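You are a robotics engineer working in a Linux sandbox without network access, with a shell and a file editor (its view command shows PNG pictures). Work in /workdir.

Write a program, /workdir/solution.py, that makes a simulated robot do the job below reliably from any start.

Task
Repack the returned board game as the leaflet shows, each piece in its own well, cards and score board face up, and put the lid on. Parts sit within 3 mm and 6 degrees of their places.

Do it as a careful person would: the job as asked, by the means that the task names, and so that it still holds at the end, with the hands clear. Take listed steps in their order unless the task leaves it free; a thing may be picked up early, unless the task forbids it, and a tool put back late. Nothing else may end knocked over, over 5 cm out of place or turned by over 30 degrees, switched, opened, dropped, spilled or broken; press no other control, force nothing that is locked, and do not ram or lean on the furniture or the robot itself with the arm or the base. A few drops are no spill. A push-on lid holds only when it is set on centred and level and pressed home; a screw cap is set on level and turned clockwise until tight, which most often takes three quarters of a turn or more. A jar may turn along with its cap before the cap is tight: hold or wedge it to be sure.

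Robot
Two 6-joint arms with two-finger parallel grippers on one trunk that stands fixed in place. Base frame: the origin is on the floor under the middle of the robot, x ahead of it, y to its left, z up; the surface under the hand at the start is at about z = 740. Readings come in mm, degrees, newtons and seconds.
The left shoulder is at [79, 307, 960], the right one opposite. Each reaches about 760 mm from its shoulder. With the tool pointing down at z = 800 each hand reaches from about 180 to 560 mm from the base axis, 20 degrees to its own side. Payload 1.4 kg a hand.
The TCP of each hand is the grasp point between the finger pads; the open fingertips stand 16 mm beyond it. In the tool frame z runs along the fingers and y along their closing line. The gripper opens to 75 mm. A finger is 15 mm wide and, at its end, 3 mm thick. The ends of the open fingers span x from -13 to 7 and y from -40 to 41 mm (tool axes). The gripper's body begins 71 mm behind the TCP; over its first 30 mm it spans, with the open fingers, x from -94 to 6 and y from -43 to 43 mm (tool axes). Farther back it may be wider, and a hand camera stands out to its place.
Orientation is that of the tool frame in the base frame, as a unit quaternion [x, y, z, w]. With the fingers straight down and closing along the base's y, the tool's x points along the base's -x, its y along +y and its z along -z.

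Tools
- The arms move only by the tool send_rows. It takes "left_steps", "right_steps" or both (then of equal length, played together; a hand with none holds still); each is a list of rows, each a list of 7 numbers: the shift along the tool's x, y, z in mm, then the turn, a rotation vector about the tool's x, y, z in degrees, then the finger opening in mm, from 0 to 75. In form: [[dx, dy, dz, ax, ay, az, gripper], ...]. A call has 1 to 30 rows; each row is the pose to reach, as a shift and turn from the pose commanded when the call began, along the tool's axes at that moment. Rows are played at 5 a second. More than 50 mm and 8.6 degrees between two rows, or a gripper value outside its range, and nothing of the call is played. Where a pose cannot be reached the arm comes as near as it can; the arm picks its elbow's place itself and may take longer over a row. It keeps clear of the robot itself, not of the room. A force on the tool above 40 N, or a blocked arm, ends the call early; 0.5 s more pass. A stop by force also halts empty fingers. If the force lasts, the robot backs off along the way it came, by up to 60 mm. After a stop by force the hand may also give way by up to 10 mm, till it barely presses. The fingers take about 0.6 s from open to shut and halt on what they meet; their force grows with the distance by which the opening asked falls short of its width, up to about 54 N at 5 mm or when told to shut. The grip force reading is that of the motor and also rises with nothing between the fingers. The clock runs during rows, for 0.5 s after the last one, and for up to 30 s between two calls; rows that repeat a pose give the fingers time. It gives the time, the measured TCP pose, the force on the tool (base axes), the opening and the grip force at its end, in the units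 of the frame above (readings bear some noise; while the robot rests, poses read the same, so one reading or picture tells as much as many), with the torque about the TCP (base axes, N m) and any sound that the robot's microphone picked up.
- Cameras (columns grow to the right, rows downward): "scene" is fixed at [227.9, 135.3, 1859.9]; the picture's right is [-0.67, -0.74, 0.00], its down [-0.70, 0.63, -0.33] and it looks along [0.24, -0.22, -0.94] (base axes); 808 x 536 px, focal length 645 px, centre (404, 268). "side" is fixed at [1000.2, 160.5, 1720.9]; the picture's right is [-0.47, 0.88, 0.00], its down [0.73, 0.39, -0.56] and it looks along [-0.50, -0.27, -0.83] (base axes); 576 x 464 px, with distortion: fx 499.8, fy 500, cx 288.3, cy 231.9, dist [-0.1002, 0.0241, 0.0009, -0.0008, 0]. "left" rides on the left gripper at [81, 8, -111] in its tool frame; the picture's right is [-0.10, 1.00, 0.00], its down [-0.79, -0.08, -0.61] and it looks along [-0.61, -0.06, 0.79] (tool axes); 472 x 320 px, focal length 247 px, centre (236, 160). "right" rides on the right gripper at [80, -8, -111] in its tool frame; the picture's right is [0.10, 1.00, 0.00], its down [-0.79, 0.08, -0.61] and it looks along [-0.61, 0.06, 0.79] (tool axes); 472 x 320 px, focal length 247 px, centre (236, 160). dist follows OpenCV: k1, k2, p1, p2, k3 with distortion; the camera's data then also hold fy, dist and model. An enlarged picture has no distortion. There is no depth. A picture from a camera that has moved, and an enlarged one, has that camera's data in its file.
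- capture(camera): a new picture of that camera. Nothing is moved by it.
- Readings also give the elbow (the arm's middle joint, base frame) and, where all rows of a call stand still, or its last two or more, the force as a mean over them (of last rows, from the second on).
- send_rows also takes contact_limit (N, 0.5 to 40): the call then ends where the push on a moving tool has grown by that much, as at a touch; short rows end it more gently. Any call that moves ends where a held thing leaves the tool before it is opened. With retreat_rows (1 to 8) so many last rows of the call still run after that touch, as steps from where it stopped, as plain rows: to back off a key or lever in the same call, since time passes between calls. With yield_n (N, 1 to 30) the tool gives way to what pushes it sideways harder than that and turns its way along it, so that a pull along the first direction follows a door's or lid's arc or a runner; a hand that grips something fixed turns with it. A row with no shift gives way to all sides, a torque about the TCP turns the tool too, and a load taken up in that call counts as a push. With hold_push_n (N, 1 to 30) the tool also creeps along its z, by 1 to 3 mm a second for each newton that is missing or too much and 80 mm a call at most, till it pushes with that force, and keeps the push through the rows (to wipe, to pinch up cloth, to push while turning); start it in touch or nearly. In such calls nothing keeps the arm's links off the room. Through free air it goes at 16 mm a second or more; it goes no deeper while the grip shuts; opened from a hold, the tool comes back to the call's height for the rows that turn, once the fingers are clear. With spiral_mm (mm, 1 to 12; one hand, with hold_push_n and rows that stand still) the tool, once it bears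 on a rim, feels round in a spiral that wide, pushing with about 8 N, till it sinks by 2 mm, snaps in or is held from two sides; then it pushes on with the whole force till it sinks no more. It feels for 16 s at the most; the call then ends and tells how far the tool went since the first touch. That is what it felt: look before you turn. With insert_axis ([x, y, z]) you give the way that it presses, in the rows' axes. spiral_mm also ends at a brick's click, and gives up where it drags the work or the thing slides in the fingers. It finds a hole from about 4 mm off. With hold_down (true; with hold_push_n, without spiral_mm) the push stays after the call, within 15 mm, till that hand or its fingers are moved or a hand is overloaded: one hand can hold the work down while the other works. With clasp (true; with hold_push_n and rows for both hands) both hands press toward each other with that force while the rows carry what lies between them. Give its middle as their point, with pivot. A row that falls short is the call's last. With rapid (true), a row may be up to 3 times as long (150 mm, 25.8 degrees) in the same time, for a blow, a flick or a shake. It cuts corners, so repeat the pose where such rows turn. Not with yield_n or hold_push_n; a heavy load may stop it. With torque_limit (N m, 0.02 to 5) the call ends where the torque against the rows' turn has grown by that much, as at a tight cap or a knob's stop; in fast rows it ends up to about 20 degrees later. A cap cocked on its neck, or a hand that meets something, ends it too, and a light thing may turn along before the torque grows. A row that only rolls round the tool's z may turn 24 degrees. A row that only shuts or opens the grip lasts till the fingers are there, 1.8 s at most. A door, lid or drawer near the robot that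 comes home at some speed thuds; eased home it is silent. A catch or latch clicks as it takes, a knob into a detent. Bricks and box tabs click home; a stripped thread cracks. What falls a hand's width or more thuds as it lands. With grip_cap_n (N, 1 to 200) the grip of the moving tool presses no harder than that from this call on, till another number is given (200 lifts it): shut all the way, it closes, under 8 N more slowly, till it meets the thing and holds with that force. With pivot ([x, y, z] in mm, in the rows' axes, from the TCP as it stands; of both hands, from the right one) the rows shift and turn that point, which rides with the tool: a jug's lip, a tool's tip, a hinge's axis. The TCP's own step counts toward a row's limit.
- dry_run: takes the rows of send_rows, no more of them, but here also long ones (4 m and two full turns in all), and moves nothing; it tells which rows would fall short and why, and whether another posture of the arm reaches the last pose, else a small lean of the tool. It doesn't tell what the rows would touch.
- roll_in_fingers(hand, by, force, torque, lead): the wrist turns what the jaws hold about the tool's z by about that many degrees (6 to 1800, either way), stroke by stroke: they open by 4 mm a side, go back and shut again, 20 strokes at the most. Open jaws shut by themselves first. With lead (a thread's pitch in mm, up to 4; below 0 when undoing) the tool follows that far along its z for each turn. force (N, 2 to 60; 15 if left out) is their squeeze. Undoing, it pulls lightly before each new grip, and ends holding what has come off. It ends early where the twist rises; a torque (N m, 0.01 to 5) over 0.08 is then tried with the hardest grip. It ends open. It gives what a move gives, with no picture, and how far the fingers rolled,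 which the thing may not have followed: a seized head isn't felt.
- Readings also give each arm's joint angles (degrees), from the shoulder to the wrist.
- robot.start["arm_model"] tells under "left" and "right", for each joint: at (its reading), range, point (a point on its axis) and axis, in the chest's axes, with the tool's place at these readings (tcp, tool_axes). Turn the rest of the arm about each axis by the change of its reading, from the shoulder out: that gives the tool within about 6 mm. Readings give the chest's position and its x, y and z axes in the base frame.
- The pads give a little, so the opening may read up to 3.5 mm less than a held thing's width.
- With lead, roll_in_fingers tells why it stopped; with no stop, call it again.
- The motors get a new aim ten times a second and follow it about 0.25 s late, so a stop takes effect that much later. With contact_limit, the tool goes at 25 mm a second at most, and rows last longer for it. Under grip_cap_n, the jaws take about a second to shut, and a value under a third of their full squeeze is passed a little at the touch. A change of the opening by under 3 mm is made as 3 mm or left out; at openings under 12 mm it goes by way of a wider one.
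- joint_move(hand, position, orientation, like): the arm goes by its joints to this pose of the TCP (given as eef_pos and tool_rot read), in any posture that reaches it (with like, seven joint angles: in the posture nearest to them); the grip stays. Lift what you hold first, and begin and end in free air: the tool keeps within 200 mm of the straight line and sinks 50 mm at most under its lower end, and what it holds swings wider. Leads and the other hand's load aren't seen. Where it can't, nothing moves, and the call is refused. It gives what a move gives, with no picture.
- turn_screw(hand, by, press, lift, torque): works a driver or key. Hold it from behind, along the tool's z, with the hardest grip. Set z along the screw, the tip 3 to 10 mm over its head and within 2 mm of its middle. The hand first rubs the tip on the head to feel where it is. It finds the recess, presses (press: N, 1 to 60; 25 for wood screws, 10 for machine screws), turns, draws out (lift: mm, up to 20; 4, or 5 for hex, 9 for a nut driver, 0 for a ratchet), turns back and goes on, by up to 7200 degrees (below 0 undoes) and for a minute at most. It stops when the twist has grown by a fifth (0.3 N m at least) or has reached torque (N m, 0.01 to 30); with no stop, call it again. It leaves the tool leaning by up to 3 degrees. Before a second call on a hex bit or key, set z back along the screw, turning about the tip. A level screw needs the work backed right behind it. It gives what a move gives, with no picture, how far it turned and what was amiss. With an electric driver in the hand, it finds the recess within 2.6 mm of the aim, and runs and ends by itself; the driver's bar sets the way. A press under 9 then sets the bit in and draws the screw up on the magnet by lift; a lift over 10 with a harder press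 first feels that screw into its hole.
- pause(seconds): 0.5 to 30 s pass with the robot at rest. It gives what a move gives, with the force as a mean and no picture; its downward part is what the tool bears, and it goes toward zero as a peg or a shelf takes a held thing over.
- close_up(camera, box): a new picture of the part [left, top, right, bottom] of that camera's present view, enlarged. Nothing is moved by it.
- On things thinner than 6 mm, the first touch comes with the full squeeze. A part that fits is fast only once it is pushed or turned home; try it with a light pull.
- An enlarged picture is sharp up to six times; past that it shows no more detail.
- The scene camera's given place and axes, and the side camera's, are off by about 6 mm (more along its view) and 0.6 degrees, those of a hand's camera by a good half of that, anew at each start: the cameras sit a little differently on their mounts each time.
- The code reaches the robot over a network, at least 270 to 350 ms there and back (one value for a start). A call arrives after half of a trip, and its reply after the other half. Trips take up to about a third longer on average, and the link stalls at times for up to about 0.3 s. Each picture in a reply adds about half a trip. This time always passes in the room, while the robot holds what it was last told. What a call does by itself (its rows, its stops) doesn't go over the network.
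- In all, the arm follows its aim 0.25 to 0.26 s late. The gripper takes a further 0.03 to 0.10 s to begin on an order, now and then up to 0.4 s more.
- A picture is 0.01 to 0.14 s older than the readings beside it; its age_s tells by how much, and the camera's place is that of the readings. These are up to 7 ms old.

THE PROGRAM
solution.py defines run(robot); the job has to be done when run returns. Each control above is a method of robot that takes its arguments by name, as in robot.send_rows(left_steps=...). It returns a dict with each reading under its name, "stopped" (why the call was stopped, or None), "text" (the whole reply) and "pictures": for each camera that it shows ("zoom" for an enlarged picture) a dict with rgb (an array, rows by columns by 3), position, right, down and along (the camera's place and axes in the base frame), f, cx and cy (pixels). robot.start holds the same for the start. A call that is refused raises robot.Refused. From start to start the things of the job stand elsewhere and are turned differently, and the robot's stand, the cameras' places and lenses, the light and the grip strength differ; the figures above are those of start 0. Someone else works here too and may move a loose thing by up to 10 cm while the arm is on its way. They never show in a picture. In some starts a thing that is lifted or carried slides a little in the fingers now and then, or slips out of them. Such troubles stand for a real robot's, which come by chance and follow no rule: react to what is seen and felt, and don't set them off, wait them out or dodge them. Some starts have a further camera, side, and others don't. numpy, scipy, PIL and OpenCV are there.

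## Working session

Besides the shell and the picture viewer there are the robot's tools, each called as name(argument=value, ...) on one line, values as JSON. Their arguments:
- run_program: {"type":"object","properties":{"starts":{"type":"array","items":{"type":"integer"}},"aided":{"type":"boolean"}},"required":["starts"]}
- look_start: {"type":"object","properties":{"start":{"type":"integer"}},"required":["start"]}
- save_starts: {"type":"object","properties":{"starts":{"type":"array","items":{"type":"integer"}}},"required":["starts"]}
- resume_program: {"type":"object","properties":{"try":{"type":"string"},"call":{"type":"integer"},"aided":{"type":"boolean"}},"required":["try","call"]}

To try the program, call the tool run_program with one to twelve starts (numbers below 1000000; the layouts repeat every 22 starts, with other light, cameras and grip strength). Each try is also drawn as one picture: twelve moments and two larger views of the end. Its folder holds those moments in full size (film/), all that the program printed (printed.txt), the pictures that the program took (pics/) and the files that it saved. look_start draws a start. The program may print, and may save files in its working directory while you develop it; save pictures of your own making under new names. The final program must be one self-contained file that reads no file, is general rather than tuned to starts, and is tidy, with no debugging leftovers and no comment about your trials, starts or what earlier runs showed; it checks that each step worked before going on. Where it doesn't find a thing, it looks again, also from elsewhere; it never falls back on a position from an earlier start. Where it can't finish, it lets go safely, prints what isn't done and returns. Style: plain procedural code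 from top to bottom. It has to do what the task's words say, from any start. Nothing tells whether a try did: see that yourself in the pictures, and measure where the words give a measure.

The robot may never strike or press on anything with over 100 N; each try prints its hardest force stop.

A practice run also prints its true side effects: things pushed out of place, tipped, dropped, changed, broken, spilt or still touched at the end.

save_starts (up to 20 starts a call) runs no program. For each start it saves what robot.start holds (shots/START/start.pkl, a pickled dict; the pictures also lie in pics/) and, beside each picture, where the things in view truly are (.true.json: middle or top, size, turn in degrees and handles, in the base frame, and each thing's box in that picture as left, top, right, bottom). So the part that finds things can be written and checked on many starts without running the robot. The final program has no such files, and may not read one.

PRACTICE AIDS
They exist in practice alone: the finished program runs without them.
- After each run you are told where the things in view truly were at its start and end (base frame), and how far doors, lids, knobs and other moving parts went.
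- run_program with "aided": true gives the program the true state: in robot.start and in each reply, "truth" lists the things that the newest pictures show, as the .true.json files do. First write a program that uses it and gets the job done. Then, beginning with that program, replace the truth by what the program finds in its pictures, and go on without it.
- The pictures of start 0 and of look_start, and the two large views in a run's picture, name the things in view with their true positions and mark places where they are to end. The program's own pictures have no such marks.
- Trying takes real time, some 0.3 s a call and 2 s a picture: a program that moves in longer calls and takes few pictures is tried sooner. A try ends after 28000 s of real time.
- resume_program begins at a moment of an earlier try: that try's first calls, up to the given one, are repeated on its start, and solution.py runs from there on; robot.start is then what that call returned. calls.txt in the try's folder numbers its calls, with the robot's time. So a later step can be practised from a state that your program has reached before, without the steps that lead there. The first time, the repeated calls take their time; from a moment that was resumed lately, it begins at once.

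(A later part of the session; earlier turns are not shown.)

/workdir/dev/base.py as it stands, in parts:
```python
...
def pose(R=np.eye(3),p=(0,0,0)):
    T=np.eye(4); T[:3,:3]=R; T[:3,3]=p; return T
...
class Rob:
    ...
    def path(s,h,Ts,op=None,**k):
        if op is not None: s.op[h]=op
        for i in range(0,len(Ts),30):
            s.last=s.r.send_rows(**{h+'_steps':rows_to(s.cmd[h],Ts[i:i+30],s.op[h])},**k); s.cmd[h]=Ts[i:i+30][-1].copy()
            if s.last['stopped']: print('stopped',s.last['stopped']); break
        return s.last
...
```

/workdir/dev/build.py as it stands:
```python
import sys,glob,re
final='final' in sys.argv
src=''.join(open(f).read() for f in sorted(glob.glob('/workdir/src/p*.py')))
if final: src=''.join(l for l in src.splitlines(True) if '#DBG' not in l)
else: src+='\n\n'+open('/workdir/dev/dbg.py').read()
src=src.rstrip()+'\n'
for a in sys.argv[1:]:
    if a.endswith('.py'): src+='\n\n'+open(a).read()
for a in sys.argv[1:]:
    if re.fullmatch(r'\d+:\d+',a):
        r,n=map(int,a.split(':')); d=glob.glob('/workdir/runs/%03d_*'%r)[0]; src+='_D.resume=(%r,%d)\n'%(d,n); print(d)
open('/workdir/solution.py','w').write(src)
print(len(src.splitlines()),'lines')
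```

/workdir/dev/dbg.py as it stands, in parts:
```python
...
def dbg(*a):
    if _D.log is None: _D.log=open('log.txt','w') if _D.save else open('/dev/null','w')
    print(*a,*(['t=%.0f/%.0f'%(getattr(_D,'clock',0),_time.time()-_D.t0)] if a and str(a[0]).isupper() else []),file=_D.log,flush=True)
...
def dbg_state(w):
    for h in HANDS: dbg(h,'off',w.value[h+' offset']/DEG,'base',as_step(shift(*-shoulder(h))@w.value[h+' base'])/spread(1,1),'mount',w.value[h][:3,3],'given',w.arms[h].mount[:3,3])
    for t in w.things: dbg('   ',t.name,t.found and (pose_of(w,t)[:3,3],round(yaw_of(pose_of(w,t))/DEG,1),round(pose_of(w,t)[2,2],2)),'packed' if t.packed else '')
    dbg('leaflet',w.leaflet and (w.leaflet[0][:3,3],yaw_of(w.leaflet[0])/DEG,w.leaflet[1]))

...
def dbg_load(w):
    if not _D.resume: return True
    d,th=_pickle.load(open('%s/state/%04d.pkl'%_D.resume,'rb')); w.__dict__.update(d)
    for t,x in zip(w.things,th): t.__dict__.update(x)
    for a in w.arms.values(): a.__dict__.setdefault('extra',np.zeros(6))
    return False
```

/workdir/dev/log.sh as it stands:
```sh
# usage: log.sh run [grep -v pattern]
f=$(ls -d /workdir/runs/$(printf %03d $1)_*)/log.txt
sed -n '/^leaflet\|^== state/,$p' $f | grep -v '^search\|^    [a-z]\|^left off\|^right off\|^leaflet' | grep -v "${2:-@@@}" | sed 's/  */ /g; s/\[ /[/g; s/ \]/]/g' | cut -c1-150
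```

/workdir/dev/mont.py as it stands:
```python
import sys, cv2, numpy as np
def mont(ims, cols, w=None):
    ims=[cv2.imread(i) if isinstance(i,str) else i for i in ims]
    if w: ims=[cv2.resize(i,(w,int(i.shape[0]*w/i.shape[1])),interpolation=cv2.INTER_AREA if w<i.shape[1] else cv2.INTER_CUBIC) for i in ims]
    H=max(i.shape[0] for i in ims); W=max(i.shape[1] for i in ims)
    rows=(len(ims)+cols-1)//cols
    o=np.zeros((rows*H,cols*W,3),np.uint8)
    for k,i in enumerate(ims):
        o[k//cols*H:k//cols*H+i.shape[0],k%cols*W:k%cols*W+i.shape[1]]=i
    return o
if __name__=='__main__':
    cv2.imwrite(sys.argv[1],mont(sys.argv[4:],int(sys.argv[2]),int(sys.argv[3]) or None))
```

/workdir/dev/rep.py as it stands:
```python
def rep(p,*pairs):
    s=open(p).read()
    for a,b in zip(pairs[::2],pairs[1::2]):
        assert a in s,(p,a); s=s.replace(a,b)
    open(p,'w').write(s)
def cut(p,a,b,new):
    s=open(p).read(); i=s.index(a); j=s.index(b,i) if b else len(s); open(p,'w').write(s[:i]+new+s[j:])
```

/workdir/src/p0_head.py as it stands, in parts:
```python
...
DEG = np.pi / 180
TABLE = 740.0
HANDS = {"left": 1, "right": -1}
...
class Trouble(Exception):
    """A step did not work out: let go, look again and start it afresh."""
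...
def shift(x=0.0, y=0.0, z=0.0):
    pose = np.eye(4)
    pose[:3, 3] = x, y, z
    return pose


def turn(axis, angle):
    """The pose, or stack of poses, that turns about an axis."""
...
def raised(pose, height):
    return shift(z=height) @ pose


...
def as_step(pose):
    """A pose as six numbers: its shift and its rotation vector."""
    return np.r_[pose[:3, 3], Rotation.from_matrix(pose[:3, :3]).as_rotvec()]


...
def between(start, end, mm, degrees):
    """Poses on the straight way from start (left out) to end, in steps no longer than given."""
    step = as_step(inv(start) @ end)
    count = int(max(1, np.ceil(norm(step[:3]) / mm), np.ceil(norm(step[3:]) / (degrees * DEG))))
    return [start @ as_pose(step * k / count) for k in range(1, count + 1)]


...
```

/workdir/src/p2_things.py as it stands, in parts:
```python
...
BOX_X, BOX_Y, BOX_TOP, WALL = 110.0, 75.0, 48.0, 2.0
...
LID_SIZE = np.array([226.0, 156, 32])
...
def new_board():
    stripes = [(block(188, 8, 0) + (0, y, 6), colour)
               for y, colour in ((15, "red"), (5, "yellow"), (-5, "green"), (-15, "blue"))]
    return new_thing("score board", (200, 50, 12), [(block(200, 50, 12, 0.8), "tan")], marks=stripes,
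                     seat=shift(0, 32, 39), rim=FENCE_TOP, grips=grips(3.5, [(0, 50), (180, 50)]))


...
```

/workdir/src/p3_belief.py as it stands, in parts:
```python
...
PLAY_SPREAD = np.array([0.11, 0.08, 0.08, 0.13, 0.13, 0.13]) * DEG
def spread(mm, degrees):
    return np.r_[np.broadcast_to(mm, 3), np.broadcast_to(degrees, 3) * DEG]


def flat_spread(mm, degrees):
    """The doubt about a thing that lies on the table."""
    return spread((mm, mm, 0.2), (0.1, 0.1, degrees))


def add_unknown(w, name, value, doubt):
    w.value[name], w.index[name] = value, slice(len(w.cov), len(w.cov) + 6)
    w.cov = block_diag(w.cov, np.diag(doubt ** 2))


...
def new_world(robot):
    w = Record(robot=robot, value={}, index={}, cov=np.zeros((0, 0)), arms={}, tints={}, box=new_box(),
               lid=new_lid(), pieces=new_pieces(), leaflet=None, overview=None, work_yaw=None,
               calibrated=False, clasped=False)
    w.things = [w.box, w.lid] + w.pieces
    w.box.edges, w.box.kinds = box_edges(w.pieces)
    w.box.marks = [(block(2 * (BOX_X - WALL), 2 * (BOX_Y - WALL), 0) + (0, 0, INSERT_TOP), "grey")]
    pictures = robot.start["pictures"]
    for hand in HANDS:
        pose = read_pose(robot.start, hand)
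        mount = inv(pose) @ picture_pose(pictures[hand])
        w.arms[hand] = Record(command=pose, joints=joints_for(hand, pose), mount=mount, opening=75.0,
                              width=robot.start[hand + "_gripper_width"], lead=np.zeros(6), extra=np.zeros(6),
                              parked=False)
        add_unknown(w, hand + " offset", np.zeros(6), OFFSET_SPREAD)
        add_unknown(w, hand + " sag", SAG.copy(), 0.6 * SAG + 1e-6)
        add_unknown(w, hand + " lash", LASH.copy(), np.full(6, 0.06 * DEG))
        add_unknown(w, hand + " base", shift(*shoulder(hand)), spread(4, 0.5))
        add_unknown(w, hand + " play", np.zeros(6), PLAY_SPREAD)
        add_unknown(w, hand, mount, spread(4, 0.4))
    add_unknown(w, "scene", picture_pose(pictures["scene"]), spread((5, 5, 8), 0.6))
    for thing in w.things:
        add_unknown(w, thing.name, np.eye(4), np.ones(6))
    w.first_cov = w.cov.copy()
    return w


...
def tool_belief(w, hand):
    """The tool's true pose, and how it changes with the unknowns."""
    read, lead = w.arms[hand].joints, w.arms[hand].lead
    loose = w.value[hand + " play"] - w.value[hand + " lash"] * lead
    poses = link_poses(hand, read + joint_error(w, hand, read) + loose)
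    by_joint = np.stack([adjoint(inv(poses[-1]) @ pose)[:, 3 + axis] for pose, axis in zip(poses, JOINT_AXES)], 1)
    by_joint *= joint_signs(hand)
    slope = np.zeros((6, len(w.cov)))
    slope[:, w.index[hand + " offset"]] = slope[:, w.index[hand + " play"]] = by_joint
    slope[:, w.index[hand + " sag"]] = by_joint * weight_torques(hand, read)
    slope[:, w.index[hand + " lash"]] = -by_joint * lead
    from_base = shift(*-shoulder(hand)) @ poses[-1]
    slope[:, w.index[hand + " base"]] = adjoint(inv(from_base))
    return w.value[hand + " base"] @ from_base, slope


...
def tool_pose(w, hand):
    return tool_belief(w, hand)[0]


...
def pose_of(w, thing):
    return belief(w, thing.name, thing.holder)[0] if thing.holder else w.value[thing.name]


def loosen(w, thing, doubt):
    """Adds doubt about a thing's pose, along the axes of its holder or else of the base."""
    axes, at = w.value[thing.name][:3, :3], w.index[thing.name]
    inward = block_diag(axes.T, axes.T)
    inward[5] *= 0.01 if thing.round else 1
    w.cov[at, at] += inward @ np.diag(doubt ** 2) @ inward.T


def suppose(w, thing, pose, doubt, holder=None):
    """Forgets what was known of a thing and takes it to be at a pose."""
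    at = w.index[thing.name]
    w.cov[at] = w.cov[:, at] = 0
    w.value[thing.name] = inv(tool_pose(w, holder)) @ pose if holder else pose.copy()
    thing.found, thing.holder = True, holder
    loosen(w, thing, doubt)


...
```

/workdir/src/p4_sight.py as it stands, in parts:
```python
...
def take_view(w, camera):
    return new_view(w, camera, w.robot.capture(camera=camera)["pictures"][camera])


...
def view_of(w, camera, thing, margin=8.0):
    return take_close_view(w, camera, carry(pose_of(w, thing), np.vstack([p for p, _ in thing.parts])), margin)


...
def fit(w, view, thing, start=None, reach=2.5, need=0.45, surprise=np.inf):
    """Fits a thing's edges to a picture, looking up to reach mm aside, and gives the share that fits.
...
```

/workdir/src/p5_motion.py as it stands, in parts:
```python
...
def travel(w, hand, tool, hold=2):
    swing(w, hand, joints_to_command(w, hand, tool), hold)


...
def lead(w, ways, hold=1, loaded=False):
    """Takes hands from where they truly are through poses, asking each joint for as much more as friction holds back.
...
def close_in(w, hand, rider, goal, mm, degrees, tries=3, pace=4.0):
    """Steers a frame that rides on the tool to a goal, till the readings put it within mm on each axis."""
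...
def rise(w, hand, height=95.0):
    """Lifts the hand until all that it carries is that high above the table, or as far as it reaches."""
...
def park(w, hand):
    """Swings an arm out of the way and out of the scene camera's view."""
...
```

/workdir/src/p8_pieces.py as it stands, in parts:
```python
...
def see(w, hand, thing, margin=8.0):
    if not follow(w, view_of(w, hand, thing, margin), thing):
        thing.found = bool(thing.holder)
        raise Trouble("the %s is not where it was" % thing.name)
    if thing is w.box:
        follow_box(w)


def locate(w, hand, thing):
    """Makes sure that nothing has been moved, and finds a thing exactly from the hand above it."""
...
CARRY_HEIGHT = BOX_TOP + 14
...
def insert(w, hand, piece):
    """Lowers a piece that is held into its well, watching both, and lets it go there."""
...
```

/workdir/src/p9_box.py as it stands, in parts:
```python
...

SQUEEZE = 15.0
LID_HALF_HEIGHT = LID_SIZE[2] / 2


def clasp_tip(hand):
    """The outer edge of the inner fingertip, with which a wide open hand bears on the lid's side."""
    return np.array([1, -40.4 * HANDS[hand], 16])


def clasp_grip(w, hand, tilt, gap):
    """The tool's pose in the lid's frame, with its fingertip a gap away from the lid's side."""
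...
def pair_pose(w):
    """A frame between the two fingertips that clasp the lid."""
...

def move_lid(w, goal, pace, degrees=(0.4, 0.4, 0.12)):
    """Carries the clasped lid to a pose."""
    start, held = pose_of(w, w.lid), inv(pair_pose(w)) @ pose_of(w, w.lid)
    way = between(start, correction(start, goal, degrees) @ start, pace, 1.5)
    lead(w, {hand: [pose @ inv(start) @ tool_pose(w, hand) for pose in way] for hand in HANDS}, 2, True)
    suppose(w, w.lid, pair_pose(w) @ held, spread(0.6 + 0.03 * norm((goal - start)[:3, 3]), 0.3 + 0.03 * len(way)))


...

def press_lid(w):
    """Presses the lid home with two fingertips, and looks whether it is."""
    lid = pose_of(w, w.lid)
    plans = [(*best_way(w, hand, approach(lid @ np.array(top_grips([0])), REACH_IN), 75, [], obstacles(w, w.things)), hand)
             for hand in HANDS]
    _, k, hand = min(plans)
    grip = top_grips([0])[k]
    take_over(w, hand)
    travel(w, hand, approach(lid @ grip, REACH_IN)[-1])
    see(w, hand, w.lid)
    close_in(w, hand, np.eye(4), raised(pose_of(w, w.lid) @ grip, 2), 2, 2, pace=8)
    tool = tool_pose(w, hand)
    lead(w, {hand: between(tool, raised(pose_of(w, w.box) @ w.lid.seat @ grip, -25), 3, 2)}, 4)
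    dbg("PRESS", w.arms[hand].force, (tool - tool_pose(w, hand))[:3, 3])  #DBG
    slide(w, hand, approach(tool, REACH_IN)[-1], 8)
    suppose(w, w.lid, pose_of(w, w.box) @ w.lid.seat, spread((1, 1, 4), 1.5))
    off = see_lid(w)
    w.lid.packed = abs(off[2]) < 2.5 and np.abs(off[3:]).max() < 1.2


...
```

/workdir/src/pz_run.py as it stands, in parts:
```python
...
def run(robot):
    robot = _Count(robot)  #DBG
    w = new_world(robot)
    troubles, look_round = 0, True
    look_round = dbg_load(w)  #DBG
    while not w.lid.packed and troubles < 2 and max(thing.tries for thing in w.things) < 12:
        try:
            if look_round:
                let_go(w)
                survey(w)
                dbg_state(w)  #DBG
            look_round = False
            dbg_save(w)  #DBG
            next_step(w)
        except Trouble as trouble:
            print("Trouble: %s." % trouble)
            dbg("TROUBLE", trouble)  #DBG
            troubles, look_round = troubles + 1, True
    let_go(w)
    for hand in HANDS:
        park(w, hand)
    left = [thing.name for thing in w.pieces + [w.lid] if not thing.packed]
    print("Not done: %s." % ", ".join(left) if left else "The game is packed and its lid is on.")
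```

View /workdir/runs/028_start0/film.png

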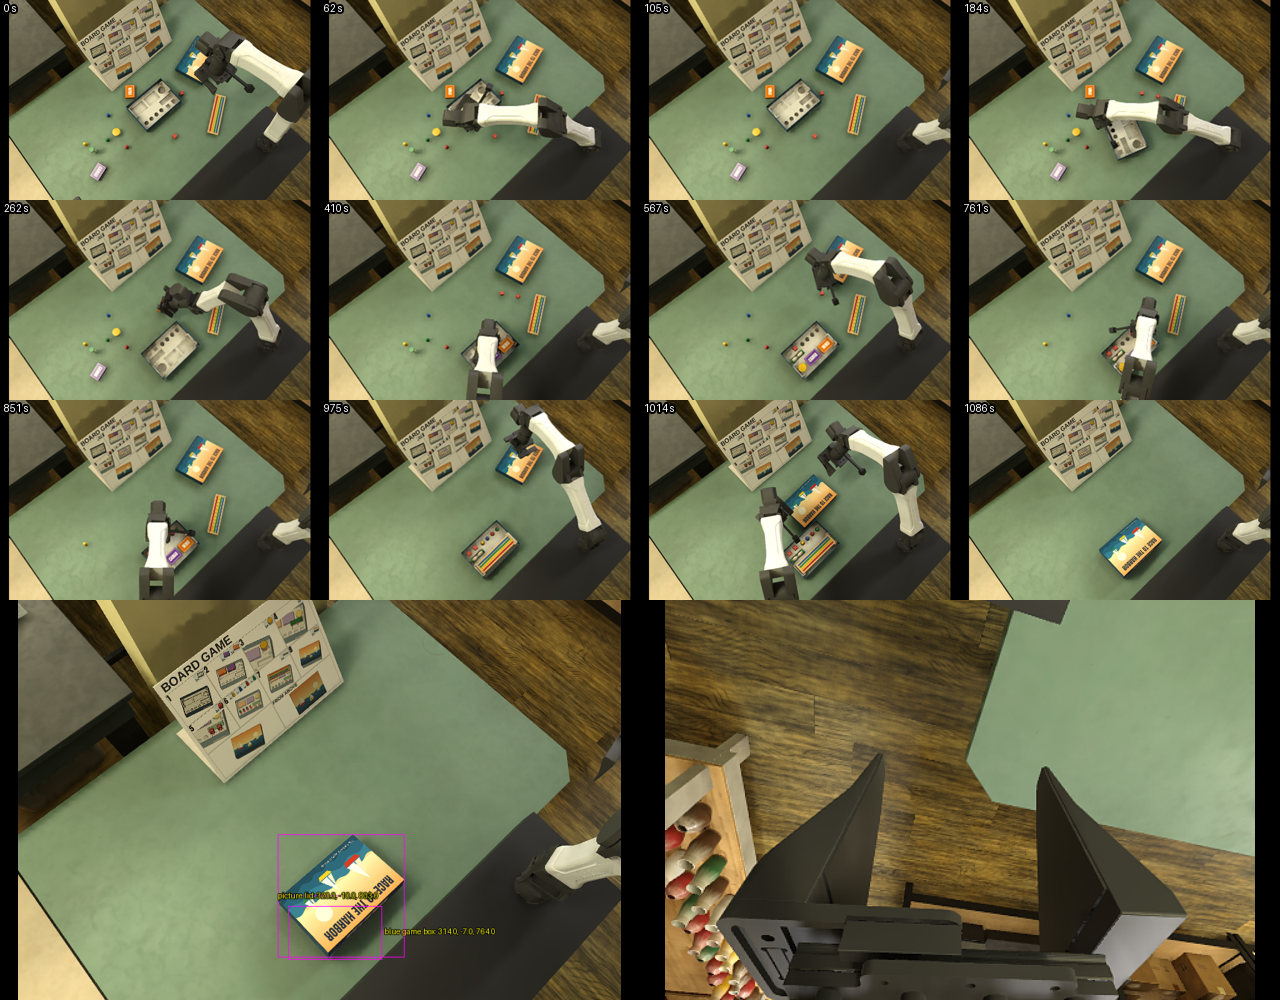

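```bash
cd /workdir; sh dev/log.sh 28 | sed -n '/^CLASP 0.4/,/TROUBLE the lid is not where it should/p'
```

```text
CLASP 0.4 {'left': 12, 'right': 12} [487.4 -155.75 756.04] 93.93047098127825 t=999/395
 fit 112 scene box f1869 n389 share 0.82 step [1.55 -1.02 -1.18] [-0.04 -0.13 0.26] chi 4.1 
 again lid 0.68 [-0.33 -4.99 0.01 0. -0. -2.]
 fit 113 left lid f389 n146 share 0.74 step [1.75 2.52 -0.02] [-0.03 -0.03 0.26] chi 1.3 
 again lid 0.75 [-2.67 -2.32 -0. -0. 0. 2.]
 fit 114 right lid f391 n147 share 0.81 step [0.09 -3.17 -0.18] [0.07 0. -0.13] chi 1.5 
 fit 115 left lid f349 n107 share 0.72 step [-0.59 0.56 -0.89] [0.04 -0.07 -0.19] chi 1.3 
 fit 116 right lid f353 n105 share 0.75 step [-0.01 0.84 0.82] [0.12 -0.14 0.13] chi 1.5 
 fit 117 left lid f247 n101 share 0.65 step [-1.62 -3.27 -0.12] [-0.16 -0.01 -0.19] chi 1.4 
 fit 118 right lid f247 n112 share 0.81 step [-0.34 4.89 1.17] [0.4 0.07 0.28] chi 3.5 
 fit 119 scene box f2106 n84 share 0.89 step [0.17 -0.02 0.43] [0.06 0.01 0.14] chi 2.3 
 fit 120 scene lid f2106 n208 share 0.90 step [1.1 0.25 -0.29] [0.29 -0.09 -0.05] chi 2.5 
LID [-157.18 -171.44 -18.8 -0.06 -0.23 2.8] [array([-7.4, 9.9, 6.4]), array([6.2, -7.8, 2.4])] t=1028/407
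 play left t=1035 err [-2.91 12.61 0.3] F [-11.1, 11.3, -1.4] 
 fit 121 left lid f247 n103 share 0.72 step [-0.53 -2.04 -0.12] [-0.38 0.21 0.22] chi 2.1 
 fit 122 right lid f247 n111 share 0.85 step [-0.33 2.72 0.45] [0.36 0.26 -0.] chi 2.6 
 fit 123 scene box f2000 n51 share 0.92 step [0.03 0.02 0.14] [0.01 0.03 0.03] chi 0.7 
 fit 124 scene lid f2000 n202 share 0.90 step [0.11 -0.88 -0.13] [0.19 0.22 -0.25] chi 2.5 
LID [-159.03 -171.15 54.46 0.31 -1.2 2.42] [array([-11.1, 11.3, -1.4]), array([8.1, -3.8, -1.5])] t=1035/411
 fit 125 left box f247 n31 share 1.00 step [1.68 -3.9 3.12] [-0.62 -0.23 0.1] chi 4.8 
 fit 126 left lid f247 n100 share 0.38 step [-2.32 -0.01 -2.93] [0.27 1.18 0.72] chi 3.8 REJECT
 fit 127 right box f247 n32 share 1.00 step [-0.29 1.04 0.58] [0.09 -0.17 0.33] chi 2.0 
 fit 128 right lid f247 n114 share 0.61 step [-0.21 1.79 -1.06] [-0. 0.94 0.31] chi 2.6 
 fit 129 scene lid f1810 n211 share 1.00 step [-0.86 -0.32 -0.2] [-0.03 -0.14 0.27] chi 2.3 
LID [1.21 0.25 38.9 1.01 -0.46 0.69] [array([1.6, 4.1, 2.4]), array([-5. , -4.2, 0.5])] t=1047/416
 fit 130 left box f247 n31 share 1.00 step [1.97 -2.58 2.39] [-0.44 -0.21 0.19] chi 4.0 
 fit 131 left lid f247 n96 share 0.58 step [-1.98 0.1 -1.97] [-0.21 0.38 -0.27] chi 2.5 
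 fit 132 right box f247 n32 share 1.00 step [-0.44 -0.19 -0.26] [-0.07 -0.05 0.19] chi 1.3 
 fit 133 right lid f247 n117 share 0.51 step [0.4 0.01 0.72] [0.14 -0.75 0.32] chi 2.2 REJECT
 fit 134 scene lid f1825 n214 share 0.98 step [-0.72 0.31 -0.06] [0.05 -0.39 0.38] chi 1.9 
LID [0.57 1.11 31.37 -0.29 1.03 -0.] [array([1.9, 2.2, 1.4]), array([5.8, -2.7, -1.3])] t=1051/419
 fit 135 left box f247 n30 share 1.00 step [1.03 -2.42 1.96] [-0.37 -0.19 -0.03] chi 3.0 
 fit 136 left lid f247 n99 share 0.52 step [-1.07 -0.09 -0.92] [-0.12 0.34 0.07] chi 1.5 REJECT
 fit 137 right box f247 n32 share 1.00 step [-0.34 0.71 0.34] [0.05 -0.12 0.25] chi 1.5 
 fit 138 right lid f247 n111 share 0.42 step [-0. 0.07 0.25] [-0.05 -0.26 0.46] chi 1.4 REJECT
 fit 139 scene lid f1824 n208 share 1.00 step [0.29 0.16 0.09] [-0.11 -0.03 0.37] chi 1.1 
TROUBLE the lid is not where it should be t=1054/422
```

```bash
cd /workdir; d=runs/028_start0; python dev/mont.py v/a.png 3 560 $d/dbg/0117.jpg $d/dbg/0118.jpg $d/dbg/0120.jpg $d/dbg/0125.jpg $d/dbg/0126.jpg $d/dbg/0128.jpg  $d/dbg/0136.jpg $d/dbg/0138.jpg $d/dbg/0139.jpg; grep -n "state" $d/log.txt | tail -4
```

```text
145:== state 562
174:== state 599
183:== state 610
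239:== state 654
```

View /workdir/v/a.png

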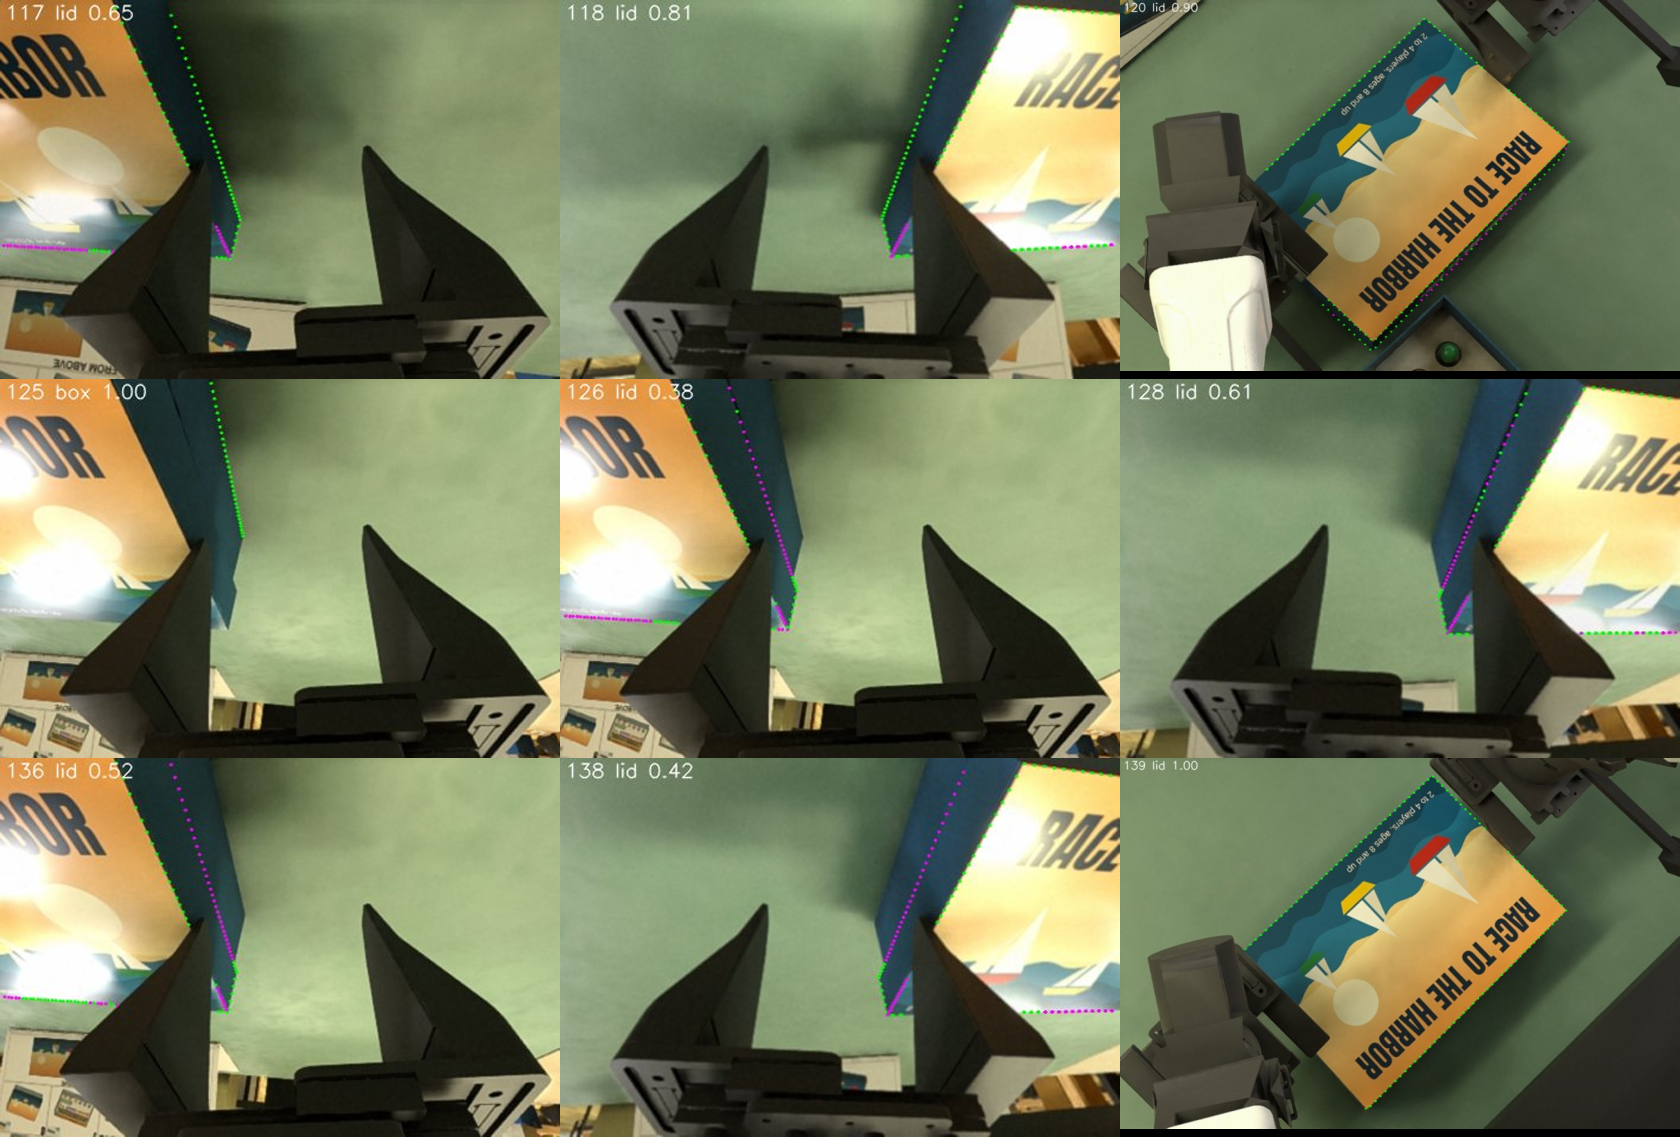

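```bash
cd /workdir; python - <<'E'
import sys; sys.path.insert(0,'/workdir/dev')
from rep import *
rep('src/p2_things.py','seat=shift(0, 32, 39)','seat=shift(0, 32, 38)')
rep('src/p3_belief.py',
'''        add_unknown(w, hand + " play", np.zeros(6), PLAY_SPREAD)
''','''        add_unknown(w, hand + " play", np.zeros(6), PLAY_SPREAD)
        add_unknown(w, hand + " bend", np.zeros(6), np.zeros(6))
''',
'''    loose = w.value[hand + " play"] - w.value[hand + " lash"] * lead
''','''    loose = w.value[hand + " play"] + w.value[hand + " bend"] - w.value[hand + " lash"] * lead
''',
'''    slope[:, w.index[hand + " offset"]] = slope[:, w.index[hand + " play"]] = by_joint
''','''    for name in (" offset", " play", " bend"):
        slope[:, w.index[hand + name]] = by_joint
''',
'''def suppose(w, thing, pose, doubt, holder=None):
    """Forgets what was known of a thing and takes it to be at a pose."""
    at = w.index[thing.name]
    w.cov[at] = w.cov[:, at] = 0
''','''def forget(w, name, doubt=np.zeros(6)):
    at = w.index[name]
    w.cov[at] = w.cov[:, at] = 0
    w.cov[at, at] = np.diag(doubt ** 2)


def suppose(w, thing, pose, doubt, holder=None):
    """Forgets what was known of a thing and takes it to be at a pose."""
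    forget(w, thing.name)
''')
cut('src/p9_box.py','def move_lid(','def press_lid(','''def move_lid(w, goals, pace):
    """Carries the clasped lid through poses."""
    start, held = pose_of(w, w.lid), inv(pair_pose(w)) @ pose_of(w, w.lid)
    way = [start]
    for goal in goals:
        way += between(way[-1], goal, pace, pace / 2)
    lead(w, {hand: [pose @ inv(start) @ tool_pose(w, hand) for pose in way[1:]] for hand in HANDS}, 2, True)
    suppose(w, w.lid, pair_pose(w) @ held, spread(1 + 0.02 * pace * len(way), 0.5 + 0.04 * len(way)))
    for hand in HANDS:
        at = w.index[hand + " bend"]
        w.cov[at, at] += np.diag((BEND / 3) ** 2)


def see_lid(w):
    """Looks at the lid and the box with all cameras, and gives the lid's shift and turn from its seat."""
    seen = 0
    for camera in ("scene", "left", "right"):
        view = take_view(w, camera) if camera in HANDS else view_of(w, camera, w.lid, 15)
        seen += fit(w, view, w.lid, reach=5, need=0.35, surprise=7) >= 0.35
        fit(w, view, w.box, reach=3, need=0.6, surprise=5)
    if seen < 2:
        raise Trouble("the lid is not where it should be")
    off = as_step(inv(pose_of(w, w.box) @ w.lid.seat) @ pose_of(w, w.lid)) / spread(1, 1)
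    dbg("LID", off, [w.arms[h].force.tolist() for h in HANDS], *[w.value[h + " bend"] / DEG for h in HANDS])  #DBG
    return off


def clasp_lid(w, tilts):
    for hand in HANDS:
        w.arms[hand].opening = 75.0
        rise(w, hand)
        travel(w, hand, raised(pose_of(w, w.lid) @ clasp_grip(w, hand, tilts[hand], 18), 75))
        locate(w, hand, w.lid)
    for hand in HANDS:
        tip = shift(*clasp_tip(hand))
        for gap, height in ((14, 12), (6, 0)):
            goal = raised(pose_of(w, w.lid) @ clasp_grip(w, hand, tilts[hand], gap), height)
            close_in(w, hand, tip, goal @ tip, 1.5, 1, pace=8)
            if height:
                see(w, hand, w.lid)
    lead(w, {hand: [pose_of(w, w.lid) @ clasp_grip(w, hand, tilts[hand], gap) for gap in np.linspace(5, -SQUEEZE, 10)]
             for hand in HANDS}, 2)
    w.clasped = True
    for hand in HANDS:
        forget(w, hand + " bend", BEND)
    loosen(w, w.lid, flat_spread(3, 1))
    see_lid(w)


def unclasp_lid(w):
    """Moves the hands apart and up."""
    outward = pair_pose(w)[:3, 0]
    w.clasped = False
    for hand in HANDS:
        forget(w, hand + " bend")
        w.value[hand + " bend"][:] = 0
    for move in (lambda side: shift(*outward * side * 14), lambda side: shift(z=70)):
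        lead(w, {hand: between(tool_pose(w, hand), move(side) @ tool_pose(w, hand), 4, 2) for hand, side in HANDS.items()})


def cocked(w, corner, aside, depth, rise):
    """The lid's pose with one corner lowest: aside from the box's corner, a depth below its rim,
    and with the two next corners higher by the rise."""
    inside = corner * (LID_SIZE[:2] / 2 - WALL)
    outside = corner * np.array([BOX_X, BOX_Y]) * (1 + aside / 90)
    tilt = turn(Y, rise / 2 / inside[0]) @ turn(X, -rise / 2 / inside[1])
    return pose_of(w, w.box) @ shift(*outside, BOX_TOP - depth) @ tilt @ shift(*-inside, LID_HALF_HEIGHT)


def lift_lid_on(w, tilts):
    """Hooks one corner of the lid over the box, draws it against both walls there, and lowers the rest."""
    for hand in HANDS:
        park(w, hand)
    see(w, "scene", w.box, 20)
    clasp_lid(w, tilts)
    lying = pose_of(w, w.lid)
    for _ in range(2):
        move_lid(w, [raised(lying, TABLE + CARRY_HEIGHT + 10 + LID_HALF_HEIGHT - lying[2, 3])], 6)
    see_lid(w)
    corner = np.sign(pose_of(w, w.box)[:2, :2].T @ (-1, 1))
    move_lid(w, [cocked(w, corner, 4, -20, 12)], 8)
    for depth in (-6, 1, 8):
        see_lid(w)
        move_lid(w, [cocked(w, corner, 4, depth, 12)], 2)
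    see_lid(w)
    move_lid(w, [cocked(w, corner, -2, 8, 12)], 1)
    see_lid(w)  #DBG
    move_lid(w, [cocked(w, corner, -3, 8, 6), cocked(w, corner, -4, 10, 0)], 1)
    see_lid(w)
    move_lid(w, [raised(pose_of(w, w.lid), -10)], 2)
    see_lid(w)
    move_lid(w, [raised(pose_of(w, w.lid), -10)], 2)
    see_lid(w)
    unclasp_lid(w)
    suppose(w, w.lid, pose_of(w, w.lid), spread((1, 1, 5), 1.5))


''')
rep('src/p9_box.py','''SQUEEZE = 15.0
''','''SQUEEZE = 15.0
BEND = np.array([0.3, 0.1, 0.1, 0.4, 1.2, 0.6]) * DEG
''')
rep('dev/dbg.py','''    for a in w.arms.values(): a.__dict__.setdefault('extra',np.zeros(6))
''','''    for h in HANDS:
        if h+' bend' not in w.value: add_unknown(w,h+' bend',np.zeros(6),np.zeros(6))
''')
E
sed -i 's/troubles < 2/troubles < 1/' src/pz_run.py; python dev/build.py 28:610
```

```text
/workdir/runs/028_start0
2113 lines
```

resume_program(try="runs/028_start0", call=610)

```text
start 0: the program ran to its end; ended at 1122 s after 73 calls; force stops 1, the hardest at 44 N; side effects: none; picture: runs/029_start0/film.png
truly, at the start (base frame, mm): blue game box middle [520.0, -90.0, 764.0], turned -90.0 degrees; game pawn middle [540.0, 180.0, 756.0], turned 149.0 degrees; game pawn middle [454.0, 135.0, 756.0], turned -132.0 degrees; game pawn middle [630.0, 105.0, 756.0], turned -15.0 degrees; game pawn middle [590.0, 267.0, 756.0], turned -69.0 degrees; game die middle [345.0, -62.0, 749.0], turned 5.0 degrees; game die middle [477.0, -233.0, 749.0], turned -30.0 degrees; sand timer middle [536.0, 254.0, 775.0], turned -60.0 degrees; token tub middle [538.0, 127.0, 753.0], turned 75.0 degrees; card pack middle [653.0, -49.0, 749.0], turned 141.0 degrees; card pack middle [455.0, 295.0, 749.0], turned 108.0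 degrees; score board middle [288.0, -284.0, 746.0], turned -58.0 degrees; picture lid middle [549.0, -427.0, 756.0], turned 106.0 degrees
truly, at the end (base frame, mm): blue game box middle [305.0, -14.0, 764.0], turned 92.0 degrees; game pawn middle [351.0, -97.0, 761.0], turned 119.0 degrees; game pawn middle [350.0, -66.0, 761.0], turned 110.0 degrees; game pawn middle [349.0, -35.0, 761.0], turned 47.0 degrees; game pawn middle [348.0, -5.0, 761.0], turned -54.0 degrees; game die middle [354.0, 34.0, 762.0], turned 92.0 degrees; game die middle [353.0, 71.0, 762.0], turned 92.0 degrees; sand timer middle [320.0, 50.0, 761.0], turned -178.0 degrees; card pack middle [275.0, -78.0, 763.0], turned -88.0 degrees; card pack middle [271.0, 0.0, 763.0], turned -88.0 degrees; score board middle [299.0, -285.0, 746.0], turned -59.0 degrees; picture lid middle [306.0, -14.0, 774.0], turned 92.0 degrees
Trouble: a move ended early: stopped in row 9 (left hand): the force on the tool passed its limit at 44 N (the readings are from after the stop); the commanded pose is now the measured one.
Not done: lid.
```

```bash
cd /workdir; sh dev/log.sh 29 ' fit \| again\| width\|== state' | cut -c1-200; grep -c . runs/029_start0/calls.txt; grep -n "^LID" runs/029_start0/log.txt | cut -c1-250 | tail -3
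```

```text
CLASP 0.4 {'left': 12, 'right': 12} [487.4 -155.75 756.04] 93.93047098127825 t=0/118
 play left t=1034 err [-5.27 12.94 -1.89] F [-9.0, 12.4, 6.9] 
LID [-152.82 -188.1 -18.39 -0.12 -0.09 3.03] [[-9.0, 12.4, 6.9], [6.7, -7.8, 1.2]] [-0.16 -0.01 -0.02 -0.02 0.66 0.23] [-0.09 0. -0.02 -0.34 0.34 -0.0
 play left t=1041 err [-7.18 12.55 -7.05] F [-12.0, 12.3, -1.2] 
LID [-154.33 -187.38 54.02 0.56 -0.9 2.56] [[-12.0, 12.3, -1.2], [9.0, -4.5, -1.2]] [-0.09 -0.02 -0.03 -0.03 0.77 0.14] [-0.2 0.01 -0.01 -0.25 0.25 -0
LID [3.32 7.29 64.71 -2.17 1.29 -5.24] [[4.3, -0.3, -0.7], [5.8, -1.4, -1.1]] [-0.26 -0.04 0.01 0.13 0.66 -0.15] [-0.17 0.03 0.02 -0.12 0.19 -0.14] t=
LID [5.2 5.16 47.51 -4.09 3.27 1.08] [[4.2, 2.0, -1.3], [-2.7, -6.5, 0.4]] [-0.27 -0.05 0.02 0.11 0.64 -0.21] [-0.19 0.04 0.03 -0.1 0.11 -0.2] t=1056/
LID [5.04 4.05 39.43 -4.42 3.19 -0.14] [[-2.2, 4.2, 2.1], [1.3, -3.2, 1.4]] [-0.34 -0.05 0.03 0.13 0.81 -0.18] [-0.17 0.05 0.04 -0.07 0.13 -0.2] t=106
LID [5.02 3.31 34.38 -4.68 3.25 0.2] [[-0.7, 4.3, 3.1], [-0.7, -1.5, 2.6]] [-0.34 -0.05 0.03 0.12 0.84 -0.18] [-0.16 0.06 0.03 -0.1 0.27 -0.21] t=1064
LID [-0.75 -0.33 33.54 -3.46 2.91 -0.15] [[-3.9, 6.7, 0.2], [2.0, -0.5, 1.1]] [-0.41 -0.09 0.03 0.28 0.66 -0.38] [-0.17 0.1 0.05 -0.17 0.22 -0.01] t=1
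LID [-6.95 -5.93 19.6 1.45 0.31 0.34] [[-4.4, 7.7, -1.0], [-2.4, -2.7, 2.0]] [-0.44 -0.09 0.05 0.11 0.54 -0.56] [-0.26 0.03 0.11 -0.33 0.2 -0.34] t=10
LID [-6.82 -4.89 9.86 2.12 0.59 0.54] [[-1.5, 3.0, 2.6], [-0.1, -4.3, 2.6]] [-0.49 -0.09 0.06 0.03 0.41 -0.58] [-0.37 0. 0.16 -0.4 0.1 -0.44] t=1080/1
LID [-6.24 -5.15 0.2 -0.01 -0.06 0.45] [[-0.6, 2.6, 6.4], [-0.7, -2.7, 3.8]] [-0.49 -0.08 0.06 0.18 0.34 -0.3] [-0.26 0.05 0.12 -0.29 0.24 -0.04] t=10
 play left t=1113 err [0. 0. -0.] F [-1.5, 0.6, 12.4] stopped in row 9 (left hand): the force on the tool passed its limit at 44 N (the readings are f
TROUBLE a move ended early: stopped in row 9 (left hand): the force on the tool passed its limit at 44 N (the readings are from after the stop); the c
683
62:LID [-6.95 -5.93 19.6   1.45  0.31  0.34] [[-4.4, 7.7, -1.0], [-2.4, -2.7, 2.0]] [-0.44 -0.09  0.05  0.11  0.54 -0.56] [-0.26  0.03  0.11 -0.33  0.2  -0.34] t=1076/160
69:LID [-6.82 -4.89  9.86  2.12  0.59  0.54] [[-1.5, 3.0, 2.6], [-0.1, -4.3, 2.6]] [-0.49 -0.09  0.06  0.03  0.41 -0.58] [-0.37  0.    0.16 -0.4   0.1  -0.44] t=1080/164
76:LID [-6.24 -5.15  0.2  -0.01 -0.06  0.45] [[-0.6, 2.6, 6.4], [-0.7, -2.7, 3.8]] [-0.49 -0.08  0.06  0.18  0.34 -0.3 ] [-0.26  0.05  0.12 -0.29  0.24 -0.04] t=1084/168
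```

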